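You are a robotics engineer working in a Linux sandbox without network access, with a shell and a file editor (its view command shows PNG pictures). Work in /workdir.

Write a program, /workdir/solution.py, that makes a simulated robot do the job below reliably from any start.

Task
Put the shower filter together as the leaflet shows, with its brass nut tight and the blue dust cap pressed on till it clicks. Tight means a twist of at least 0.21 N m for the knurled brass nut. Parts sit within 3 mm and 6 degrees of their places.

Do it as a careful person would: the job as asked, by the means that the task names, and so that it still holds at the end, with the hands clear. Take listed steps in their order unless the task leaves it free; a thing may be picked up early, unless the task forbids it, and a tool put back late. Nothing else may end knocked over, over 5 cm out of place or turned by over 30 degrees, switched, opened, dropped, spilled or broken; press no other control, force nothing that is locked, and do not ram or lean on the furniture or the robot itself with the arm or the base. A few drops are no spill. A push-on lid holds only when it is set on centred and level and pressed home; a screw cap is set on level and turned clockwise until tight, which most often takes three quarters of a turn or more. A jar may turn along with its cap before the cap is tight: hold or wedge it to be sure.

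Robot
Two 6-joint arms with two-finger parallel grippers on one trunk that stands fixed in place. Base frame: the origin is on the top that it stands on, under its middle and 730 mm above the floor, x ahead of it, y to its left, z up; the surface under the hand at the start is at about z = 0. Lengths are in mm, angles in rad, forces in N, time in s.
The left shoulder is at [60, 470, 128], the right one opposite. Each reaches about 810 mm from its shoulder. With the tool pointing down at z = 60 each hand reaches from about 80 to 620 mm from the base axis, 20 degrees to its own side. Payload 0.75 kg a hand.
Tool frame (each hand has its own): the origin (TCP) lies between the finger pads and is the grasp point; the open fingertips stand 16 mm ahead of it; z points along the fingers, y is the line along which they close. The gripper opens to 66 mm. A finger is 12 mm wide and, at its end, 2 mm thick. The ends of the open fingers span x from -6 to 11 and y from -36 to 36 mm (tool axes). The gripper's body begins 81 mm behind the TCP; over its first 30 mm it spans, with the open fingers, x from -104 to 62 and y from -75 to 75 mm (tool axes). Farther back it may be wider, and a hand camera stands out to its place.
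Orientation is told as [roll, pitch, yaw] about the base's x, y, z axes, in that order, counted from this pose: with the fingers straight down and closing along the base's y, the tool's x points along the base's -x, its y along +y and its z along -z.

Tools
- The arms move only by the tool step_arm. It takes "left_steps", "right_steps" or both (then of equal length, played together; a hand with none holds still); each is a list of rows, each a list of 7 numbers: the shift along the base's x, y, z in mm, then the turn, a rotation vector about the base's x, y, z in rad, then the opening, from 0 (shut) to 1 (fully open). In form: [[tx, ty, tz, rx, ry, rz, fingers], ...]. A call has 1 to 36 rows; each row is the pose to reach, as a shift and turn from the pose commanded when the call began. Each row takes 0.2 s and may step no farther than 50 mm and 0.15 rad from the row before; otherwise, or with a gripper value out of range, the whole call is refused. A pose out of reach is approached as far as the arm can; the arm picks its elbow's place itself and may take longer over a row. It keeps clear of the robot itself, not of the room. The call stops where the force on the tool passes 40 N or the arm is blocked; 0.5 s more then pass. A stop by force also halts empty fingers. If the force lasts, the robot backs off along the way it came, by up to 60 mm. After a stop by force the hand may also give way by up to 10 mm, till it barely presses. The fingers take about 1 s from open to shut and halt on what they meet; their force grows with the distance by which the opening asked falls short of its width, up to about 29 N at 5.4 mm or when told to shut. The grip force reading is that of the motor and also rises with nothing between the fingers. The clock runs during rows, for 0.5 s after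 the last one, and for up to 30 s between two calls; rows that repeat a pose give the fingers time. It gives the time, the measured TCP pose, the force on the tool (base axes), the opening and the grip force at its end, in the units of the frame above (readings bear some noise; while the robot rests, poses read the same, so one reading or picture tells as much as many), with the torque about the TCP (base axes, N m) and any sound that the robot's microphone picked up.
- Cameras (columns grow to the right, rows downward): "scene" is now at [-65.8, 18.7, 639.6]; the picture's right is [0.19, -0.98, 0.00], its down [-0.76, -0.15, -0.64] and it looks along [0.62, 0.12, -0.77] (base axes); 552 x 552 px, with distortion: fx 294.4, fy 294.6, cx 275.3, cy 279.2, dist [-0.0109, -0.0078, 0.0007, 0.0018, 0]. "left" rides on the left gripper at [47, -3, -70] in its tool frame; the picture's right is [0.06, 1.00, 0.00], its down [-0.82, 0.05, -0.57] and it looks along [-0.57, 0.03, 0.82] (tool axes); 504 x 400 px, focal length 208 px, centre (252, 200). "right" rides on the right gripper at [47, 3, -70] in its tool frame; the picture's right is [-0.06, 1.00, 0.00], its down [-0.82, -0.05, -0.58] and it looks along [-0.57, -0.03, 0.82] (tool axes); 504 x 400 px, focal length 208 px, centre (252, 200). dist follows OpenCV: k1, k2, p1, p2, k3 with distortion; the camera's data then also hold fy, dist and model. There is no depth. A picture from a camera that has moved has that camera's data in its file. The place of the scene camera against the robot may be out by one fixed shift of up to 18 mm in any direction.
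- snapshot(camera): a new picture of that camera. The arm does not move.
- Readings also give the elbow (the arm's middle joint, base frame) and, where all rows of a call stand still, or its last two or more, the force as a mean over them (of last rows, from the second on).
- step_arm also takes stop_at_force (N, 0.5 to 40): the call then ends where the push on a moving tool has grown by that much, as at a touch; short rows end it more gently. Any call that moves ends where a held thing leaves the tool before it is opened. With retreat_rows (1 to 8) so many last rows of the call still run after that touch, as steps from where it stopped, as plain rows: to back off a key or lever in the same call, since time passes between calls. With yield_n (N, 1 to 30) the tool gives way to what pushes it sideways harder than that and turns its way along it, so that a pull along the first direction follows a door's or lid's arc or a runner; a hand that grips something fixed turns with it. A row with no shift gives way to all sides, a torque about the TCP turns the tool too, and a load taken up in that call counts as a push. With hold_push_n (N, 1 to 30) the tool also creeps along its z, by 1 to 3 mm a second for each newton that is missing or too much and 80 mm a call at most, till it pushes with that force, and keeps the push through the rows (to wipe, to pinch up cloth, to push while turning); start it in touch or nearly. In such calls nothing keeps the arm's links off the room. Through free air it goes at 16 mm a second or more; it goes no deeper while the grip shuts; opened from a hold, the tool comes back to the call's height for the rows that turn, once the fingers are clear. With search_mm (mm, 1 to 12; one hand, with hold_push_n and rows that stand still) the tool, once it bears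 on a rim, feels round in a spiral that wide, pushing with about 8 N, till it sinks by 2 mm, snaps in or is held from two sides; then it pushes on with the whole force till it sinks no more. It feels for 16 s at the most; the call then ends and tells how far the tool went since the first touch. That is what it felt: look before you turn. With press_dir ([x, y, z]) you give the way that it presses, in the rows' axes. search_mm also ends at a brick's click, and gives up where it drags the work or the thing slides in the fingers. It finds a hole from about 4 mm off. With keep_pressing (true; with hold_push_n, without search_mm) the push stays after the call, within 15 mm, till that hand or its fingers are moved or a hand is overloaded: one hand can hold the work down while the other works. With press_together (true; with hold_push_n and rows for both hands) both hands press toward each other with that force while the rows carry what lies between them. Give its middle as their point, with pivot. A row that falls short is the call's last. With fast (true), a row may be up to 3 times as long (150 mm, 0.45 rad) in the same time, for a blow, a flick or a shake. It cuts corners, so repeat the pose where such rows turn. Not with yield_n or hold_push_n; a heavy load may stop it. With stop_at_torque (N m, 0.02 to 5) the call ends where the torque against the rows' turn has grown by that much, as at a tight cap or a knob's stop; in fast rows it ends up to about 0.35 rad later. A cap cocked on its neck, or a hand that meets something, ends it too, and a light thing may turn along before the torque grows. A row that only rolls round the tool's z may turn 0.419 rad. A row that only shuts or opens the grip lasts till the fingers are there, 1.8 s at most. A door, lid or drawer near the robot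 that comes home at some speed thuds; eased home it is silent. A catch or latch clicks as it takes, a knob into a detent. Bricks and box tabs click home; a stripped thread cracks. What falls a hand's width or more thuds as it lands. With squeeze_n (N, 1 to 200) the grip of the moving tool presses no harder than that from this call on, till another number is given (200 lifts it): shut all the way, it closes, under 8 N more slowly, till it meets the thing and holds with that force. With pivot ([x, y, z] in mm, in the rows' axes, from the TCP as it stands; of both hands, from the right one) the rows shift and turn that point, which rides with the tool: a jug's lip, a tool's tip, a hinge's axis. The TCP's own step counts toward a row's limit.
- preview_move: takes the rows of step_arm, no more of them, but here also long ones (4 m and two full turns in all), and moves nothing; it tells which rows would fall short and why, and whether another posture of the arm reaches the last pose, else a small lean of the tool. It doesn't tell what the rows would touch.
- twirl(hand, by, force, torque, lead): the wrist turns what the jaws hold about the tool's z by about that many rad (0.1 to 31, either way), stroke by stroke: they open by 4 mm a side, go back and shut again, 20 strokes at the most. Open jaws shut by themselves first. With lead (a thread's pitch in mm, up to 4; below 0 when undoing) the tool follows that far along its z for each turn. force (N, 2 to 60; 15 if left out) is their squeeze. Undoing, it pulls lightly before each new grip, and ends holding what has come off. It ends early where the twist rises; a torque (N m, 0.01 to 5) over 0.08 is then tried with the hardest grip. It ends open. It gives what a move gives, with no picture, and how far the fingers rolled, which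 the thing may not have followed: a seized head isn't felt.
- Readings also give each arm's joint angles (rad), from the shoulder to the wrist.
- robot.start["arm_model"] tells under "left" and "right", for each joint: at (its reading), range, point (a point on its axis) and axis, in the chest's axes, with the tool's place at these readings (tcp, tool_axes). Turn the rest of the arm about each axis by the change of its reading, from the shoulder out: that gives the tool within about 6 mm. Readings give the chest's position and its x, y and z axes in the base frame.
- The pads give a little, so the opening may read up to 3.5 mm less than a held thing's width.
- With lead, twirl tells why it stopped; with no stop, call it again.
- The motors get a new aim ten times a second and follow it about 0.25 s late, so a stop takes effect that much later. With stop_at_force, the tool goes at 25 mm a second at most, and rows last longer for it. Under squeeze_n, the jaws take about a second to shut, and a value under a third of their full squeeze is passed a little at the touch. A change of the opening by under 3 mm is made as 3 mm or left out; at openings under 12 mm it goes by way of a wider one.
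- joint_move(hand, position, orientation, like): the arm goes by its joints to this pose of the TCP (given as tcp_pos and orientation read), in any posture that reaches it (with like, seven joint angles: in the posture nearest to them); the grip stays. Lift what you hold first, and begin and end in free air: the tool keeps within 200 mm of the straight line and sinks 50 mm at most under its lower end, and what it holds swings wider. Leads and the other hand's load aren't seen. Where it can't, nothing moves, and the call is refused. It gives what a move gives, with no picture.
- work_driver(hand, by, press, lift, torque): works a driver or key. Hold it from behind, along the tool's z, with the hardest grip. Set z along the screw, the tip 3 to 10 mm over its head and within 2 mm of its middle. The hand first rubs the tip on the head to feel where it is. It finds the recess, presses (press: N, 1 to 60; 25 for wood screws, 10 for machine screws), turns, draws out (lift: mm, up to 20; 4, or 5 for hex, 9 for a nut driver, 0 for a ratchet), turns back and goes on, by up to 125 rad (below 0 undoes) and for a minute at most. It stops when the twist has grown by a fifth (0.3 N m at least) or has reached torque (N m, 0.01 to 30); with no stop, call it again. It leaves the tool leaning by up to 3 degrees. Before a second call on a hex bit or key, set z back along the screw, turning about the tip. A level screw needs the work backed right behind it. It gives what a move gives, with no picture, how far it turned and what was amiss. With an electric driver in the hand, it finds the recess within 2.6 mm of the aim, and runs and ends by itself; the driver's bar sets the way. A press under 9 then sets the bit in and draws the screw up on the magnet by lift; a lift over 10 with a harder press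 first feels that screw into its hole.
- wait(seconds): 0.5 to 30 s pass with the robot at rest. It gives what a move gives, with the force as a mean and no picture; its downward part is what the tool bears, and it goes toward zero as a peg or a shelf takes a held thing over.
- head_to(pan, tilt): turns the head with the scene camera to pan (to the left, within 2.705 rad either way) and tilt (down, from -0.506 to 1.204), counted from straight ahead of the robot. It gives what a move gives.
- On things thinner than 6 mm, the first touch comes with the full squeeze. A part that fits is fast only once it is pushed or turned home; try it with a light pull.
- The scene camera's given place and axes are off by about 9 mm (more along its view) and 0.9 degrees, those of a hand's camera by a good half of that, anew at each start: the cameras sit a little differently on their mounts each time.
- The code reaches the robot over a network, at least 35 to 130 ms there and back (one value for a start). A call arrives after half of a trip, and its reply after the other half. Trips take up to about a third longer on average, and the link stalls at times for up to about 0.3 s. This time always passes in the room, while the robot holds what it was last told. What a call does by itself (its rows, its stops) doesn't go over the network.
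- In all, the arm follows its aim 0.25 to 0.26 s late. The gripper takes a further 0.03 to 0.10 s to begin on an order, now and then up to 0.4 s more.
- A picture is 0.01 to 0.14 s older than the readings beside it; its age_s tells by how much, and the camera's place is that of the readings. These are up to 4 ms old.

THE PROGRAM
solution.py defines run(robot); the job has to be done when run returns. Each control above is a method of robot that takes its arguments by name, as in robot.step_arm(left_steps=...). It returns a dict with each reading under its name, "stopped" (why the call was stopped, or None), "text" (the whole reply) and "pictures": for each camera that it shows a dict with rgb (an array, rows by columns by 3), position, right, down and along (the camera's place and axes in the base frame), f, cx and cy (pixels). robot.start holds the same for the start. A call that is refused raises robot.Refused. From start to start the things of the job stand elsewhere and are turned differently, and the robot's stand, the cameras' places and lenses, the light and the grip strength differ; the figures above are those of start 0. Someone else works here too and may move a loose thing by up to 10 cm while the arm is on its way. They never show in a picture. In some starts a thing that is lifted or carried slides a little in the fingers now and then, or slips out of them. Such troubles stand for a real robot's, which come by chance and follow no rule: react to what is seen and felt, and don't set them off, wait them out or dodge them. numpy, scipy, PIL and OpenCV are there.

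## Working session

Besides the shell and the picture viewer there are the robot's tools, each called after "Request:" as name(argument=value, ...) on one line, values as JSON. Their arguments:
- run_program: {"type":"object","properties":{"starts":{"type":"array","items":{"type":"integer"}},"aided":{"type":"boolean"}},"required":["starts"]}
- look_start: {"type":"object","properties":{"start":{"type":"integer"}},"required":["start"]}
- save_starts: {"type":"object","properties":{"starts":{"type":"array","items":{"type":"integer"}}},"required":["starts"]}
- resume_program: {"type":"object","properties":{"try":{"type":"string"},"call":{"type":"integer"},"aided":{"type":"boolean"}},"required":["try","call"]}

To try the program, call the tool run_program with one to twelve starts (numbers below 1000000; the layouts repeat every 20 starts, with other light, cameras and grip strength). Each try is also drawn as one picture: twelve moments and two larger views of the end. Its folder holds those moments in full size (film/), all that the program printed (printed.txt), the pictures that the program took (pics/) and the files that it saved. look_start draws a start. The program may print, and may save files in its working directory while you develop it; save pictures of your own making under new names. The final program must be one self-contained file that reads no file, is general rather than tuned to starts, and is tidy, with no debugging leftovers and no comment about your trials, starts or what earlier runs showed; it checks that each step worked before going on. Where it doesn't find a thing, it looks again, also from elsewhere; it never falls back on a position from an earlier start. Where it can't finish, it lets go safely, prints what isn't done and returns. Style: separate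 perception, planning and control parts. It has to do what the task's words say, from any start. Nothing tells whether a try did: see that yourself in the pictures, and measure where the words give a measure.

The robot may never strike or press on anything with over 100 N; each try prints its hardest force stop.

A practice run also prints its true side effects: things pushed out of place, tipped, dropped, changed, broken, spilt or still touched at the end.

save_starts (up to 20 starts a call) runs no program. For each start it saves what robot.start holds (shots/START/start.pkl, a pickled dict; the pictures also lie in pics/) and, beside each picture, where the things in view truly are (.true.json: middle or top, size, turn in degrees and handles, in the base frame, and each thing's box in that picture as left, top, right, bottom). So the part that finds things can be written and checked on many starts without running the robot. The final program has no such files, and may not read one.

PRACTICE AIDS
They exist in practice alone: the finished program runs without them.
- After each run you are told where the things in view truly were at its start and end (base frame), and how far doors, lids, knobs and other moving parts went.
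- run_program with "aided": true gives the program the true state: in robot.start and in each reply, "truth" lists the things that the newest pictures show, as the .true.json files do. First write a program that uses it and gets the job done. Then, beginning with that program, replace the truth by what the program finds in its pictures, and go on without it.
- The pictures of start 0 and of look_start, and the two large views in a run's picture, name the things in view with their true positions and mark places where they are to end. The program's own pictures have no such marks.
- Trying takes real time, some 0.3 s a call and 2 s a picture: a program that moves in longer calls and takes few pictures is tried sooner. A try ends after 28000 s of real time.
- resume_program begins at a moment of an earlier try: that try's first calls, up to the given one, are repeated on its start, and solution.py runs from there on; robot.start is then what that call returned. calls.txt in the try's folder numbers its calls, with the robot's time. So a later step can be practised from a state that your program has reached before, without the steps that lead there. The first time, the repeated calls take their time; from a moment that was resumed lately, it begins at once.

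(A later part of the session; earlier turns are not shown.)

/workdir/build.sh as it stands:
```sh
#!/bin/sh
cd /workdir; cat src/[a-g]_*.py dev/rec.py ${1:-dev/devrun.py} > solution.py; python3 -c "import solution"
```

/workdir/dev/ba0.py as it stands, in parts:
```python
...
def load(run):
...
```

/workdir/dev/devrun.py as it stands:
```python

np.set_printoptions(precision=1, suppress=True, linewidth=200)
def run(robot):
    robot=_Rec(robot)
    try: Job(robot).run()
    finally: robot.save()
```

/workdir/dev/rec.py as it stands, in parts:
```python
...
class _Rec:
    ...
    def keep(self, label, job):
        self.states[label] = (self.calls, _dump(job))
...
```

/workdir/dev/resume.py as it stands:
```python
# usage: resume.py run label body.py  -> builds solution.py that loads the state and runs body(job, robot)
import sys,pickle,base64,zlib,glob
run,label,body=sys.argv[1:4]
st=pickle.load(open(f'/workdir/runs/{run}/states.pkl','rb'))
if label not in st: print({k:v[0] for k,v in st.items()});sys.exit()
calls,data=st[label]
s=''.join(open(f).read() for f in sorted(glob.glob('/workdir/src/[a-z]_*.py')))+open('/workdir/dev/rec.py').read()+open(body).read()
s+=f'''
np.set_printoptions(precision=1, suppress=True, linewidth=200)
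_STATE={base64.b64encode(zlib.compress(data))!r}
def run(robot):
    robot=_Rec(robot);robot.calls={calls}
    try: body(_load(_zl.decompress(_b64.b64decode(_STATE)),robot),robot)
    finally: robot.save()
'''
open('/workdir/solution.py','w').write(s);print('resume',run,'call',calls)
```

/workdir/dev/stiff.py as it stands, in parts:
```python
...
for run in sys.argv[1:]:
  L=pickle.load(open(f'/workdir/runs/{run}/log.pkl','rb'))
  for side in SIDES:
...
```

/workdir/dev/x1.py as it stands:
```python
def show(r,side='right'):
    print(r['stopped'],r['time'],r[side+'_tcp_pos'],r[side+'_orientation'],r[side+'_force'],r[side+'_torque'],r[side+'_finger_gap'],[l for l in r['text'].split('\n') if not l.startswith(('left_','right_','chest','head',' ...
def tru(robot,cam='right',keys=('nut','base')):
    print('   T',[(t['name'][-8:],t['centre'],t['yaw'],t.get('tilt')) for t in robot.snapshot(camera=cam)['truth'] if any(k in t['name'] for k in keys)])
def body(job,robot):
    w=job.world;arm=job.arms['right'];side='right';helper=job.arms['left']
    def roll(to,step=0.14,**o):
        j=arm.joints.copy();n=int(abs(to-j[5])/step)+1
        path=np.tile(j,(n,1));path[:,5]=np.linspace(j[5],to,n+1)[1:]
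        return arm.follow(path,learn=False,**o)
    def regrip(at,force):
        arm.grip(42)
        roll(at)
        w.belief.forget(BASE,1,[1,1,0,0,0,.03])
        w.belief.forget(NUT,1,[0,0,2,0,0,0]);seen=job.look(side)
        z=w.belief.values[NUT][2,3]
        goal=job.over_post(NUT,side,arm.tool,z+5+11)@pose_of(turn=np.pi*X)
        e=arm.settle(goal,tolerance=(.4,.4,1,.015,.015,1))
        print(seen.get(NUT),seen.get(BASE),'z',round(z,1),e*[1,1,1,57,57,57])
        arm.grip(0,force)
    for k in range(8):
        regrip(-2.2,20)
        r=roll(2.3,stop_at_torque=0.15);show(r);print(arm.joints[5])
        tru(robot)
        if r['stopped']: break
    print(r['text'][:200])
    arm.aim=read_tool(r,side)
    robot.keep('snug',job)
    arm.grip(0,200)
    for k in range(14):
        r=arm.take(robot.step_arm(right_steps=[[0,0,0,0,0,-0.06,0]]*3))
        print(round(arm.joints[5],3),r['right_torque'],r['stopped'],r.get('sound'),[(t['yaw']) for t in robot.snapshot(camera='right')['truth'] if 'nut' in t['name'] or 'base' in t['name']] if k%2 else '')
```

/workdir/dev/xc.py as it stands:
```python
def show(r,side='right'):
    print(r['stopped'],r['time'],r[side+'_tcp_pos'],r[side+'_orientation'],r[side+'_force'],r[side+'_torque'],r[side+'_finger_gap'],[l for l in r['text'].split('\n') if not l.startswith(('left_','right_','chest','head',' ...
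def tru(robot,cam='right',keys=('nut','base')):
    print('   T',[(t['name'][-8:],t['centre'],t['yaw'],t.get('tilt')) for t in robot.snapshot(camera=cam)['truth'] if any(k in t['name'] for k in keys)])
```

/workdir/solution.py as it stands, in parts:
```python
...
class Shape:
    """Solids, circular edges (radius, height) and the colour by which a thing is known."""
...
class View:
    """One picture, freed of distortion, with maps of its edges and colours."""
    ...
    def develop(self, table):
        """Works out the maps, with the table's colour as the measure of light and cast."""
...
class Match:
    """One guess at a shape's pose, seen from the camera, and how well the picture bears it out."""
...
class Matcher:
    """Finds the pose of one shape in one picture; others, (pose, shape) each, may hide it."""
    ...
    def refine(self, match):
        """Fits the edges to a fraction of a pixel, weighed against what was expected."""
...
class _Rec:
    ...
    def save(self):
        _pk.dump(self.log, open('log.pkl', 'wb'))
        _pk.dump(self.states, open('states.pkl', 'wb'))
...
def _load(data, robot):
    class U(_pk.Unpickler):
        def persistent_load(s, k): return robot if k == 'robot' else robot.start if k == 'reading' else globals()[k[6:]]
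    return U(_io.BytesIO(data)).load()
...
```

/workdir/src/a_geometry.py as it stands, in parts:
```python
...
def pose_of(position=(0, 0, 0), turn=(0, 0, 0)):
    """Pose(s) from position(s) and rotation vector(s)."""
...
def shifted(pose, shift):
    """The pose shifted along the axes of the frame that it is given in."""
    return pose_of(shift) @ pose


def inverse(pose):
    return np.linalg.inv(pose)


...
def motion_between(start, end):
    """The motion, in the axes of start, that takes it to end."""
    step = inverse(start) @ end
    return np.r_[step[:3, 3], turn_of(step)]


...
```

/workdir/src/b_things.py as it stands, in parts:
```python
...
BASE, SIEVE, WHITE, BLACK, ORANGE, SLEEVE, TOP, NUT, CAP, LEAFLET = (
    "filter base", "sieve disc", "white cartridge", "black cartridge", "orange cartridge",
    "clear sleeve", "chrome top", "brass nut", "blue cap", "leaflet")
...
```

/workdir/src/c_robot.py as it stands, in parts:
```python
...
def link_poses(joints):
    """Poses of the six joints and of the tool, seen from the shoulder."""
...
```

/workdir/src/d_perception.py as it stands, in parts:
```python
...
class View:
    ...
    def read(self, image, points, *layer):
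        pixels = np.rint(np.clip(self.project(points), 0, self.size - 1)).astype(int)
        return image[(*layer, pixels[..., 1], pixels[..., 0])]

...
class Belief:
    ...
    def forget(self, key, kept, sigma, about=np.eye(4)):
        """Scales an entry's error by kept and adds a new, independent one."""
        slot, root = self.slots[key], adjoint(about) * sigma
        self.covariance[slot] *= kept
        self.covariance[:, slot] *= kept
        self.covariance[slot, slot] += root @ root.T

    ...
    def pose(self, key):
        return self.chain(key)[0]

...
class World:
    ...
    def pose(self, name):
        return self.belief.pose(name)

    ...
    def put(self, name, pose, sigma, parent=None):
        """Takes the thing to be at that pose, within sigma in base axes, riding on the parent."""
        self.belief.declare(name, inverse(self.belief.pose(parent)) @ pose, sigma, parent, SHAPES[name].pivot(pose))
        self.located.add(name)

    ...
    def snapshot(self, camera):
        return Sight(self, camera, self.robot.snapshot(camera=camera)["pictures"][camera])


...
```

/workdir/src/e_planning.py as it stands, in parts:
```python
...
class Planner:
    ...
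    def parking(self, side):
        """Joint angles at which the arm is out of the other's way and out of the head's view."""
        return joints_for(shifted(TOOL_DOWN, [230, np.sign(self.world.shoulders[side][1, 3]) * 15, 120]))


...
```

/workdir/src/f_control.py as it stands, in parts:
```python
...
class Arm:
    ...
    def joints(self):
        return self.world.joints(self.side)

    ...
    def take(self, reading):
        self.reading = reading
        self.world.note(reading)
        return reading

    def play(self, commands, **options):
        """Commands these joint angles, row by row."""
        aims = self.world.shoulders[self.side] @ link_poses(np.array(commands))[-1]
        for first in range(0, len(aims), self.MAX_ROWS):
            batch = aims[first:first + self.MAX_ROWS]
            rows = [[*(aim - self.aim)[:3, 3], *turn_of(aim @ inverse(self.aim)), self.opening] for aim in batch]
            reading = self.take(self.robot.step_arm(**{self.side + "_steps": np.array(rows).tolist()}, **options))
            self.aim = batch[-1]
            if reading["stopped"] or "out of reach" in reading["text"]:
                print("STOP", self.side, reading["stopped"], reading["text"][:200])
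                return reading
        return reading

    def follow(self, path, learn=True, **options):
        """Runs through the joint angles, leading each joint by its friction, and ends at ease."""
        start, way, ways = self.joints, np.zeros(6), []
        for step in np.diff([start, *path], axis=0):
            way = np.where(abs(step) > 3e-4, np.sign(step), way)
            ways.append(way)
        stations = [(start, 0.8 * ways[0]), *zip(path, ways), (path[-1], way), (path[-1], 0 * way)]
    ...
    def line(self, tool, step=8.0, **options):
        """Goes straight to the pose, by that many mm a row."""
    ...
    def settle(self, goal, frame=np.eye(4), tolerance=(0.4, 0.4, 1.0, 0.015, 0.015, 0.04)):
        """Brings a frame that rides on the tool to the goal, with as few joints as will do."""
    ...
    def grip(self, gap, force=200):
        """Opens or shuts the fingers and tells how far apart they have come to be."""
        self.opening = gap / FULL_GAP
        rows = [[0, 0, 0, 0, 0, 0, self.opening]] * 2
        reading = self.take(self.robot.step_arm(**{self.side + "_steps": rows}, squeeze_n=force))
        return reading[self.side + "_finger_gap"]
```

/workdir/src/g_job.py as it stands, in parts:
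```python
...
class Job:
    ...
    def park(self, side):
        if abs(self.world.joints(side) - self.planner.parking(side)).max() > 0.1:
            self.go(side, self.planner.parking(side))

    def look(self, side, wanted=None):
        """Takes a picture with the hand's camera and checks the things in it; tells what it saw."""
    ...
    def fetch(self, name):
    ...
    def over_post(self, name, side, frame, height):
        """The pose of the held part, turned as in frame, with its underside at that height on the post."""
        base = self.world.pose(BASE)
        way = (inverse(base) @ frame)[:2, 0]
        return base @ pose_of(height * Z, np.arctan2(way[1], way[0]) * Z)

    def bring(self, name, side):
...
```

```bash
cd /workdir; cat dev/xc.py - > dev/x1.py <<'E'
def body(job,robot):
    w=job.world;arm=job.arms['right'];side='right';helper=job.arms['left']
    def roll(to,step=0.14,**o):
        j=arm.joints.copy();n=int(abs(to-j[5])/step)+1
        path=np.tile(j,(n,1));path[:,5]=np.linspace(j[5],to,n+1)[1:]
        return arm.follow(path,learn=False,**o)
    def regrip(at,force):
        arm.grip(42)
        roll(at)
        w.belief.forget(BASE,1,[1,1,0,0,0,.03])
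        w.belief.forget(NUT,1,[0,0,2,0,0,0]);seen=job.look(side)
        z=max(w.belief.values[NUT][2,3],142.6)
        goal=job.over_post(NUT,side,arm.tool,z+20)@pose_of(turn=np.pi*X)
        e=arm.settle(goal,tolerance=(.4,.4,1,.01,.01,1))
        print('z',round(z,1),e*[1,1,1,57,57,57],arm.grip(0,force),arm.reading['right_grasp_force'])
    def yaws(): return [(t['yaw'],t['centre'][2]) for t in robot.snapshot(camera='right')['truth'] if 'nut' in t['name'] or 'base' in t['name']]
    for k in range(4):
        regrip(-2.2,200)
        r=roll(2.3);print(r['right_torque'],yaws())
    regrip(-2.2,200)
    robot.keep('near',job)
    for k in range(15):
        r=roll(arm.joints[5]+0.3);print(round(arm.joints[5],2),r['right_torque'][2],yaws())
    robot.keep('tight',job)
E
python3 dev/resume.py 015_start9 four dev/x1.py
```

```text
resume 015_start9 call 290
```

Request:
resume_program(try="015_start9", call=290, aided=true)

```text
start 9: the program ran to its end; ended at 672 s after 80 calls; force stops 0; side effects: sf base is still touched; sf nut is still touched; picture: runs/017_start9/film.png
truly, at the start (base frame, mm): filter base middle [237.0, -12.0, 83.0], turned 105.0 degrees; sieve disc middle [251.0, 391.0, 13.0], turned -12.0 degrees; white felt cartridge middle [314.0, 204.0, 17.0], turned 172.0 degrees; black carbon cartridge middle [169.0, 294.0, 20.0], turned 168.0 degrees; orange mineral cartridge middle [330.0, 305.0, 20.0], turned 96.0 degrees; clear filter sleeve middle [357.0, -332.0, 51.0], turned -2.0 degrees; chrome filter top middle [160.0, -208.0, 18.0], turned 62.0 degrees; knurled brass nut middle [269.0, -105.0, 6.0], turned -80.0 degrees; blue dust cap middle [214.0, -311.0, 16.0], turned 40.0 degrees; shower filter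 leaflet middle [512.0, 51.0, 133.0], turned -89.0 degrees; housing board middle [229.0, -239.0, 4.0], turned -88.0 degrees; cartridge board middle [255.0, 296.0, 4.0], turned -70.0 degrees
truly, at the end (base frame, mm): filter base middle [236.0, -12.0, 83.0], turned 101.0 degrees; sieve disc middle [237.0, -15.0, 44.0], turned -64.0 degrees; white felt cartridge middle [236.0, -16.0, 61.0], turned 164.0 degrees; black carbon cartridge middle [237.0, -16.0, 85.0], turned 151.0 degrees; orange mineral cartridge middle [237.0, -16.0, 109.0], turned 63.0 degrees; clear filter sleeve middle [236.0, -15.0, 81.0], turned 54.0 degrees; chrome filter top middle [236.0, -16.0, 133.0], turned 43.0 degrees; knurled brass nut middle [236.0, -16.0, 148.0], turned -62.0 degrees; blue dust cap middle [214.0, -311.0, 16.0], turned 40.0 degrees; housing board middle [229.0, -239.0, 4.0], turned -88.0 degrees; shower filter leaflet middle [512.0, 51.0, 133.0], turned -89.0 degrees; cartridge board middle [255.0, 296.0, 4.0], turned -70.0 degrees
z 147.2 [ 0.3 -0.1  0.3  0.2  0.3 -0. ] 29.2 20.3
[0.39, -0.06, 0.02] [(103.0, 83.0), (-152.0, 153.0)]
z 146.0 [ 0.3  0.   0.3  0.4  0.8 -0. ] 29.2 20.1
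[0.24, 0.0, 0.05] [(102.0, 83.0), (-50.0, 152.0)]
z 144.7 [-0.2 -0.3 -1.1 -0.2  0.9  0.1] 28.6 20.2
[-0.07, 0.23, 0.05] [(102.0, 83.0), (47.0, 150.0)]
z 143.3 [-0.1 -0.3 -0.8  0.   1.   0. ] 28.1 19.9
[0.29, 0.03, 0.07] [(101.0, 83.0), (151.0, 149.0)]
z 142.6 [-0.2 -0.  -0.7 -0.3  0.6 -0.1] 28.3 19.6
-1.91 0.05 [(101.0, 83.0), (137.0, 149.0)]
-1.61 -0.05 [(101.0, 83.0), (120.0, 149.0)]
-1.32 0.02 [(101.0, 83.0), (104.0, 149.0)]
-1.02 0.02 [(101.0, 83.0), (87.0, 149.0)]
-0.73 0.0 [(101.0, 83.0), (70.0, 149.0)]
-0.43 0.03 [(101.0, 83.0), (54.0, 149.0)]
-0.14 0.01 [(101.0, 83.0), (37.0, 148.0)]
0.16 0.05 [(101.0, 83.0), (20.0, 148.0)]
0.45 0.02 [(101.0, 83.0), (3.0, 148.0)]
0.75 0.03 [(101.0, 83.0), (-13.0, 148.0)]
1.04 0.05 [(101.0, 83.0), (-30.0, 148.0)]
1.33 0.14 [(101.0, 83.0), (-46.0, 148.0)]
1.62 0.3 [(101.0, 83.0), (-57.0, 148.0)]
1.91 0.08 [(101.0, 83.0), (-58.0, 148.0)]
2.19 0.47 [(101.0, 83.0), (-62.0, 148.0)]
```

```bash
cd /workdir
python3 - <<'E'
import pickle,glob
for run in ['011_start9','012_start9','008_start16','017_start9']:
    L=pickle.load(open(f'/workdir/runs/{run}/log.pkl','rb'))
    print(run,[(k['squeeze_n'],max(r['left_grasp_force'],r['right_grasp_force'])) for n,k,r in L if n=='step_arm' and 'squeeze_n' in k and list(k.values())[0][0][6]==0][:5])
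p='/workdir/src/f_control.py';s=open(p).read()
s=s.replace('''                print("STOP", self.side, reading["stopped"], reading["text"][:200])
                return reading
        return reading
''','''                print("STOP", self.side, reading["stopped"], reading["text"][:200])
                self.rebase()
                return reading
        return reading

    def rebase(self):
        """The robot has changed its aim by itself: it now lies near the measured pose."""
        self.aim = self.world.shoulders[self.side] @ link_poses(self.joints)[-1]
        self.lag.covariance[:6, :6] += np.diag([5, 5, 7, 0.02, 0.02, 0.02]) ** 2
''')
open(p,'w').write(s)
E
cat dev/xc.py - > dev/x1.py <<'E'
def body(job,robot):
    w=job.world;arm=job.arms['right'];side='right';helper=job.arms['left']
    arm.grip(46);arm.line(shifted(arm.tool,35*Z));job.park(side)
    helper.rebase();goal=shifted(helper.tool,25*Z)@pose_of(-25*Z);helper.line(goal);print(motion_between(goal,helper.tool));job.park('left');print(helper.joints-job.planner.parking('left'))
    w.belief.forget(BASE,1,[2,2,0,0,0,.03])
    side=job.fetch(CAP);arm=job.arms[side]
    frame=job.bring(CAP,side)
    robot.keep('cap',job)
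    for z in (165,163,161,159,157):
        r=arm.line(job.over_post(CAP,side,frame,z)@inverse(w.belief.values[CAP]),2,learn=False);show(r,side);print(w.pose(CAP)[:3,3]-w.pose(BASE)[:3,3]);tru(robot,side,('cap',))
    arm.grip(36);tru(robot,side,('cap','base'))
    robot.keep('capon',job)
E
python3 dev/resume.py 017_start9 tight dev/x1.py
```

```text
011_start9 [(15, 13.4), (15, 14.0), (15, 13.5), (15, 13.3)]
012_start9 [(200, 19.9), (200, 15.8)]
008_start16 [(20, 17.8), (20, 16.0), (20, 18.2), (20, 16.2)]
017_start9 [(200, 20.3), (200, 20.1), (200, 20.2), (200, 19.9), (200, 19.6)]
resume 017_start9 call 370
```

Request:
resume_program(try="017_start9", call=370, aided=true)

```text
start 9: the program ran to its end; ended at 734 s after 37 calls; force stops 0; side effects: none; picture: runs/018_start9/film.png
truly, at the start (base frame, mm): filter base middle [237.0, -12.0, 83.0], turned 105.0 degrees; sieve disc middle [251.0, 391.0, 13.0], turned -12.0 degrees; white felt cartridge middle [314.0, 204.0, 17.0], turned 172.0 degrees; black carbon cartridge middle [169.0, 294.0, 20.0], turned 168.0 degrees; orange mineral cartridge middle [330.0, 305.0, 20.0], turned 96.0 degrees; clear filter sleeve middle [357.0, -332.0, 51.0], turned -2.0 degrees; chrome filter top middle [160.0, -208.0, 18.0], turned 62.0 degrees; knurled brass nut middle [269.0, -105.0, 6.0], turned -80.0 degrees; blue dust cap middle [214.0, -311.0, 16.0], turned 40.0 degrees; shower filter leaflet middle [512.0, 51.0, 133.0], turned -89.0 degrees; housing board middle [229.0, -239.0, 4.0], turned -88.0 degrees; cartridge board middle [255.0, 296.0, 4.0], turned -70.0 degrees
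truly, at the end (base frame, mm): filter base middle [235.0, -12.0, 83.0], turned 101.0 degrees; sieve disc middle [237.0, -15.0, 44.0], turned -64.0 degrees; white felt cartridge middle [236.0, -15.0, 61.0], turned 164.0 degrees; black carbon cartridge middle [236.0, -15.0, 85.0], turned 151.0 degrees; orange mineral cartridge middle [236.0, -15.0, 109.0], turned 63.0 degrees; clear filter sleeve middle [236.0, -15.0, 81.0], turned 54.0 degrees; chrome filter top middle [236.0, -15.0, 132.0], turned 43.0 degrees; knurled brass nut middle [236.0, -15.0, 148.0], turned -62.0 degrees; blue dust cap middle [236.0, -14.0, 166.0], turned 54.0 degrees; housing board middle [229.0, -239.0, 4.0], turned -88.0 degrees; shower filter leaflet middle [512.0, 51.0, 133.0], turned -89.0 degrees; cartridge board middle [255.0, 296.0, 4.0], turned -70.0 degrees
[15.  -5.7  6.8  0.   0.   0. ]
[-0. -0.  0.  0.  0. -0.]
blue cap right 0 0.21 0
  gap 18.5 18.5 err [ 0.7 -0.6  0.3] True True in hand [ 0.9 -0.6 -1.2 -4.4  4.4  0. ]
  over True True slid [-0.3 -0.1  0.2 -0.4  1.1  0. ] off [ 0.5  3.1 11. ]
  over True True slid [ 0.2 -0.1  0.3  0.1 -0.7  0. ] off [ 0.1 -0.3 -0. ]
  settled [ 0.1 -0.3 -0. ]
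None 727.0 [238.6, -17.2, 185.2] [-0.037, -0.107, 1.175] [-1.7, -4.9, -3.6] [0.0, -0.06, 0.02] 18.5 []
[  0.7   0.4 166.3]
   T [('dust cap', [236.0, -15.0, 176.0], 57.0, 7)]
None 728.5 [238.1, -17.7, 180.8] [-0.036, -0.103, 1.175] [-3.3, -7.6, -6.8] [0.25, -0.18, 0.02] 18.5 []
[  0.1  -0.2 161.9]
   T [('dust cap', [236.0, -16.0, 171.0], 57.0, 7)]
None 730.0 [238.7, -16.8, 181.4] [-0.035, -0.108, 1.174] [1.4, 2.3, 0.4] [0.03, -0.08, 0.01] 18.5 []
[  0.8   0.8 162.5]
   T [('dust cap', [236.0, -15.0, 172.0], 57.0, 7)]
None 731.6 [237.9, -16.8, 179.4] [-0.033, -0.108, 1.173] [-3.1, -7.1, -4.3] [0.23, -0.18, -0.04] 18.5 []
[ -0.1   0.8 160.5]
   T [('dust cap', [235.0, -15.0, 170.0], 57.0, 7)]
None 733.2 [238.3, -16.8, 176.9] [-0.031, -0.11, 1.173] [-1.6, -5.5, -3.7] [0.27, -0.12, 0.01] 18.5 []
[  0.3   0.9 158. ]
   T [('dust cap', [236.0, -15.0, 167.0], 57.0, 7)]
   T [('ter base', [235.0, -12.0, 83.0], 101.0, 0), ('dust cap', [236.0, -14.0, 166.0], 54.0, 0)]
```

```bash
cd /workdir; cat dev/xc.py - > dev/x1.py <<'E'
def body(job,robot):
    w=job.world;arm=job.arms['right'];side='right'
    w.held[side]=None
    w.put(CAP,w.pose(BASE)@pose_of(158.5*Z),[.3,.3,2,.01,.01,0],BASE);w.stack.append(CAP)
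    tool=job.over_post(CAP,side,arm.tool,173.5)@pose_of(turn=np.pi*X)@pose_of([-2.5,0,-16.3])
    arm.line(shifted(tool,14*Z),4)
    print(job.look(side).get(CAP),w.belief.values[CAP][:3,3])
    tool=job.over_post(CAP,side,arm.tool,173.5)@pose_of(turn=np.pi*X)@pose_of([-2.5,0,-16.3])
    arm.grip(0,20)
    arm.line(shifted(tool,3*Z),3)
    print(arm.settle(shifted(tool,3*Z),tolerance=(.8,.8,1,.03,.03,1)))
    arm.line(tool,2,learn=False);show(arm.reading);tru(robot,side,('cap','base'))
    robot.keep('touch',job)
    for f in (8,14,20,25,30):
        r=arm.take(robot.step_arm(right_steps=[[0,0,0,0,0,0,0]]*10,hold_push_n=f));show(r);tru(robot,side,('cap','base'))
    arm.rebase();arm.line(shifted(arm.tool,25*Z));tru(robot,side,('cap','base'))
    arm.grip(46);w.belief.forget(CAP,1,[0,0,4,0,0,0]);print(job.look(side).get(CAP),w.belief.values[CAP][:3,3])
    job.park(side)
E
python3 dev/resume.py 018_start9 capon dev/x1.py
```

```text
resume 018_start9 call 407
```

Request:
resume_program(try="018_start9", call=407, aided=true)

```text
start 9: the program ran to its end; ended at 767 s after 21 calls; force stops 1, the hardest at 40 N; side effects: none; picture: runs/019_start9/film.png
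truly, at the start (base frame, mm): filter base middle [237.0, -12.0, 83.0], turned 105.0 degrees; sieve disc middle [251.0, 391.0, 13.0], turned -12.0 degrees; white felt cartridge middle [314.0, 204.0, 17.0], turned 172.0 degrees; black carbon cartridge middle [169.0, 294.0, 20.0], turned 168.0 degrees; orange mineral cartridge middle [330.0, 305.0, 20.0], turned 96.0 degrees; clear filter sleeve middle [357.0, -332.0, 51.0], turned -2.0 degrees; chrome filter top middle [160.0, -208.0, 18.0], turned 62.0 degrees; knurled brass nut middle [269.0, -105.0, 6.0], turned -80.0 degrees; blue dust cap middle [214.0, -311.0, 16.0], turned 40.0 degrees; shower filter leaflet middle [512.0, 51.0, 133.0], turned -89.0 degrees; housing board middle [229.0, -239.0, 4.0], turned -88.0 degrees; cartridge board middle [255.0, 296.0, 4.0], turned -70.0 degrees
truly, at the end (base frame, mm): filter base middle [235.0, -12.0, 83.0], turned 101.0 degrees; sieve disc middle [237.0, -15.0, 44.0], turned -64.0 degrees; white felt cartridge middle [236.0, -15.0, 61.0], turned 164.0 degrees; black carbon cartridge middle [236.0, -15.0, 85.0], turned 151.0 degrees; orange mineral cartridge middle [236.0, -15.0, 109.0], turned 63.0 degrees; clear filter sleeve middle [236.0, -15.0, 81.0], turned 54.0 degrees; chrome filter top middle [236.0, -15.0, 132.0], turned 43.0 degrees; knurled brass nut middle [236.0, -15.0, 148.0], turned -62.0 degrees; blue dust cap middle [236.0, -15.0, 165.0], turned 55.0 degrees; cartridge board middle [255.0, 296.0, 4.0], turned -70.0 degrees; housing board middle [229.0, -239.0, 4.0], turned -88.0 degrees
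True [  0.    0.1 158.7]
[ 0.1 -0.4 -0.3  0.  -0.   0. ]
None 742.9 [239.5, -15.8, 189.8] [-0.023, 0.018, 1.164] [-4.4, -11.3, -6.5] [0.25, -0.17, 0.01] 0.0 []
   T [('ter base', [235.0, -12.0, 83.0], 101.0, 0), ('dust cap', [236.0, -14.0, 166.0], 54.0, 0)]
None 745.7 [239.7, -15.3, 188.2] [-0.021, 0.0, 1.164] [5.2, 11.7, 16.4] [-0.39, 0.22, 0.03] 0.0 []
   T [('ter base', [235.0, -12.0, 83.0], 101.0, 0), ('dust cap', [236.0, -14.0, 166.0], 54.0, 1)]
None 748.3 [239.5, -15.8, 187.3] [-0.021, -0.019, 1.164] [4.3, 10.8, 20.8] [-0.4, 0.3, -0.01] 0.0 ['heard: snap']
   T [('ter base', [235.0, -12.0, 83.0], 101.0, 0), ('dust cap', [236.0, -15.0, 165.0], 54.0, 0)]
None 750.9 [239.5, -15.8, 187.4] [-0.021, -0.042, 1.166] [2.7, 7.3, 28.5] [-0.48, 0.26, 0.08] 0.0 []
   T [('ter base', [235.0, -12.0, 83.0], 101.0, 0), ('dust cap', [236.0, -15.0, 165.0], 54.0, 0)]
None 753.5 [239.5, -15.7, 187.5] [-0.019, -0.053, 1.166] [3.2, 6.5, 32.4] [-0.56, 0.32, 0.01] 0.0 []
   T [('ter base', [235.0, -12.0, 83.0], 101.0, 0), ('dust cap', [236.0, -15.0, 165.0], 54.0, 0)]
stopped in row 10 (right hand): the force on the tool passed its limit at 40 N (the readings are from after the stop); the commanded pose is now the measured one 756.2 [239.2, -15.4, 187.5] [-0.016, -0.066, 1.166] [2.7, 6.4, 2.3] [-0.1, 0.07, 0.01] 0.0 ['stops so far: 1, the hardest at 40 N', 'stopped in row 10 (right hand): the force on the tool passed its limit at 40 N (the readings are from after the stop); the commanded pose is now the measured one']
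   T [('ter base', [235.0, -12.0, 83.0], 101.0, 0), ('dust cap', [236.0, -15.0, 165.0], 55.0, 0)]
   T [('ter base', [235.0, -12.0, 83.0], 101.0, 0), ('dust cap', [236.0, -15.0, 165.0], 55.0, 0)]
True [  0.1   0.1 156.2]
```

```bash
cd /workdir; ./build.sh; cat > dev/overlay.py <<'E'
# overlay.py run name index...   draws the believed pose at 'look' notes
import sys,pickle;sys.path.insert(0,'/workdir')
from solution import *
from PIL import Image
L=pickle.load(open(f'/workdir/runs/{sys.argv[1]}/log.pkl','rb'))
print([k for k in L[-8][2].keys()] if L[-8][2] else '')
E
python3 - <<'E'
import pickle,numpy as np,cv2
from PIL import Image
L=pickle.load(open('/workdir/runs/019_start9/log.pkl','rb'))
for n,k,r in L:
    if r and 'snap' in r.get('text',''): print({a:b for a,b in r.items() if a in('heard','sound','stopped')}, [a for a in r if not a.startswith(('left','right'))])
out=[]
for run in ('018_start9','019_start9'):
  L=pickle.load(open(f'/workdir/runs/{run}/log.pkl','rb'))
  P=[r['pictures']['right']['rgb'] for n,k,r in L if n=='snapshot']
  print(len(P))
  for p in (P[:5] if run[2]=='8' else [P[0],P[1],P[-1]]):
    p=p[::-1,::-1];b=(p[...,2].astype(int)-p[...,0]>50);ys,xs=np.nonzero(b[:330,150:350]);y,x=int(np.median(ys)),int(np.median(xs))+150
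    out.append(cv2.resize(np.ascontiguousarray(p[y-45:y+45,x-45:x+45]),(400,400),interpolation=cv2.INTER_CUBIC))
Image.fromarray(np.vstack([np.hstack(out[:4]),np.hstack(out[4:8])])).save('/tmp/s.png')
E
```

```text
{'stopped': None, 'heard': 'snap'} ['stopped', 'text', 'time', 'chest position', 'chest axes', 'head pan, tilt', 'heard', 'truth', 'pictures']
11
9
```

View /tmp/s.png

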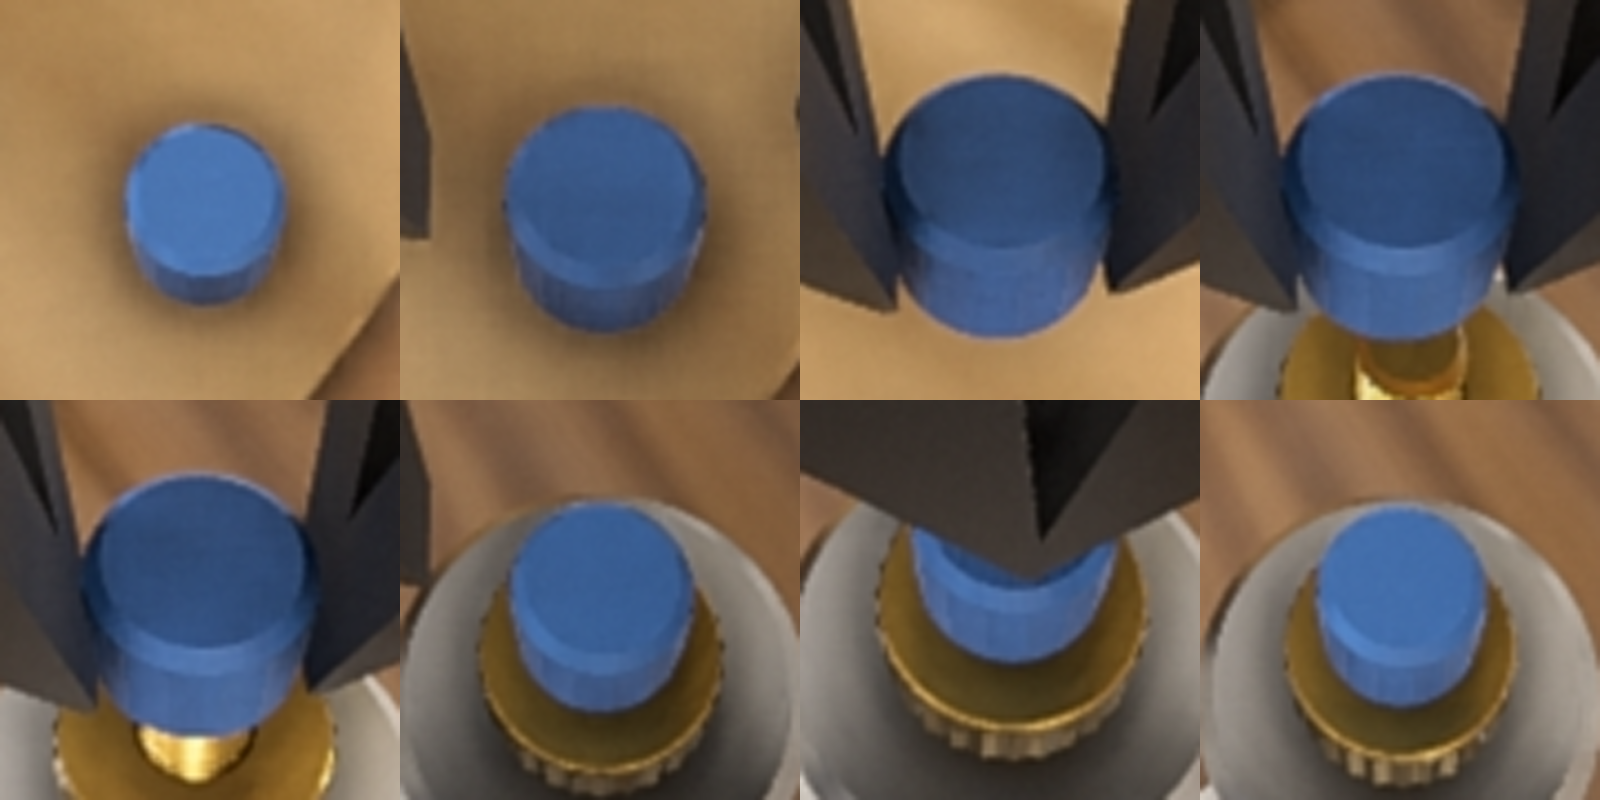

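```bash
cd /workdir; cat > dev/fitcap.py <<'E'
import sys,pickle;sys.path.insert(0,'/workdir')
import solution as S
from solution import *
from scipy.optimize import minimize
class R: start=None
job=S._load(pickle.load(open('/workdir/runs/018_start9/states.pkl','rb'))['cap'][1],R)
w=job.world;mount=w.belief.values['right'];data=[]
for run in ('018_start9','019_start9'):
    L=pickle.load(open(f'/workdir/runs/{run}/log.pkl','rb'))
    for i,(n,k,r) in enumerate(L):
        if n=='note' and k[0]=='look':
            v=View(L[i-1][2]['pictures']['right']);v.develop(w.table_colours['right'])
            cam=k[4]@mount;P=k[3][CAP].copy();held=len(data) in(2,3,4)
            if not held: P[:3,:3]=np.eye(3)
            else: P[:3,:3]=k[4][:3,:3]@inverse(data[1][2])[:3,:3]
            data.append((v,inverse(cam)@P,k[4]))
def resid(p,verbose=False,tilt=0.003):
    Rr,H,r2,z2=p;sh=Shape('blue',[(Rr,0,z2),(r2,z2,H)],[(Rr,0),(Rr,z2),(r2,H)],bore=6.2);tot=0
    for v,P,_ in data:
        m=Match(P,np.diag([1.5,1.5,1.5,tilt,tilt,.01])**2);M=Matcher(v,sh);M.refine(m);tot+=m.support
        if verbose: print(round(m.support,2),np.round(motion_between(P,m.pose)*[1,1,1,57,57,57],1))
    return -tot/len(data)
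best=[]
for H in (14,15,16,17):
  for r2 in (7.6,8.1,8.6):
    for c in (1,1.5,2,2.5): best.append((round(resid((9.6,H,r2,H-c)),3),H,r2,c))
best.sort();print(best[:8])
_,H,r2,c=best[0];resid((9.6,H,r2,H-c),True,0.06)
E
OMP_NUM_THREADS=1 python3 dev/fitcap.py; python3 - <<'E'
import json
for t in json.load(open('/workdir/shots/9/pics/000_scene.true.json'))['things']: print(t['name'],t.get('size'))
E
```

```text
[(np.float64(-0.681), 16, 8.6, 2.5), (np.float64(-0.679), 16, 8.6, 2), (np.float64(-0.676), 17, 8.6, 2.5), (np.float64(-0.67), 16, 8.6, 1.5), (np.float64(-0.666), 17, 8.6, 2), (np.float64(-0.637), 17, 8.6, 1.5), (np.float64(-0.629), 17, 8.1, 2), (np.float64(-0.628), 16, 8.1, 2)]
0.64 [-0.   0.   0.2 -0.1 -0.9  0. ]
0.75 [-0.  -0.2  0.9 -0.5 -1.1  0. ]
0.67 [ 0.3  0.2  0.3 -0.8 -0.2  0. ]
0.72 [ 0.3  0.1 -0.1 -1.4  0.5  0. ]
0.65 [-0.   0.1 -0.2 -1.4  0.7  0. ]
0.73 [-0.1 -0.1  0.8 -0.5  0.2 -0. ]
0.68 [-0.1 -0.2  0.7 -0.2  0.3  0. ]
filter base [94.0, 88.0, 166.0]
sieve disc [44.0, 44.0, 10.0]
white felt cartridge [43.0, 43.0, 24.0]
black carbon cartridge [43.0, 43.0, 24.0]
orange mineral cartridge [43.0, 43.0, 24.0]
clear filter sleeve [56.0, 56.0, 94.0]
chrome filter top [58.0, 58.0, 19.0]
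knurled brass nut [30.0, 29.0, 12.0]
blue dust cap [20.0, 20.0, 15.0]
shower filter leaflet [420.0, 193.0, 265.0]
housing board [190.0, 190.0, 8.0]
cartridge board [190.0, 190.0, 8.0]
```

```bash
cd /workdir; python3 - <<'E'
s=open('dev/fitcap.py').read()
s=s[:s.index('best=[]')]+'''best=[]
for Rr in (9.5,9.75,10):
 for H in (15,15.4):
  for r2 in (8.3,8.6,8.9):
    for c in (1.2,1.7,2.2): best.append((round(float(resid((Rr,H,r2,H-c))),3),Rr,H,r2,c))
best.sort();print(best[:8])
_,Rr,H,r2,c=best[0];resid((Rr,H,r2,H-c),True,0.06)
'''
open('dev/fitcap.py','w').write(s)
E
OMP_NUM_THREADS=1 python3 dev/fitcap.py; python3 - <<'E'
import pickle,numpy as np
from PIL import Image
import cv2
L=pickle.load(open('/workdir/runs/013_start9/log.pkl','rb'))
L=pickle.load(open('/workdir/runs/006_start18/log.pkl','rb'))
out=[]
for n,k,r in L:
    if n=='snapshot':
        (c,p),=r['pictures'].items();p=p['rgb']
        if c=='scene': continue
        b=((p[...,2].astype(int)-p[...,0]>45)&(p[...,2].astype(int)-p[...,1]>20))
        nn,lab,st,ce=cv2.connectedComponentsWithStats(b.astype(np.uint8))
        if nn>1 and st[1:,4].max()>250:
            x,y=ce[1+st[1:,4].argmax()].astype(int);p=np.pad(p,((40,40),(40,40),(0,0)))
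            out.append(cv2.resize(np.ascontiguousarray(p[y+10:y+70,x+10:x+70]),(360,360),interpolation=cv2.INTER_CUBIC))
print(len(out));Image.fromarray(np.hstack(out[:4])).save('/tmp/s.png')
E
```

```text
[(-0.809, 10, 15.4, 8.6, 2.2), (-0.801, 10, 15, 8.6, 2.2), (-0.797, 10, 15, 8.6, 1.7), (-0.788, 10, 15.4, 8.6, 1.7), (-0.76, 10, 15.4, 8.3, 2.2), (-0.757, 10, 15, 8.3, 2.2), (-0.75, 9.75, 15, 8.3, 1.7), (-0.75, 10, 15, 8.3, 1.7)]
0.82 [ 0.4  0.2 -0.   0.2 -0.1 -0. ]
0.82 [ 0.5  0.1 -0.1 -0.8 -0.4 -0. ]
0.83 [ 0.5  0.6  0.7  0.3 -0.3  0. ]
0.83 [ 0.5  0.5  0.3 -0.3  0.7  0. ]
0.83 [ 0.4  0.3  0.1 -1.5  0.1  0. ]
0.83 [ 0.3  0.4 -0.1 -0.4  0.1 -0. ]
0.79 [ 0.3  0.3 -0.1 -0.3  0.4 -0. ]
1
```

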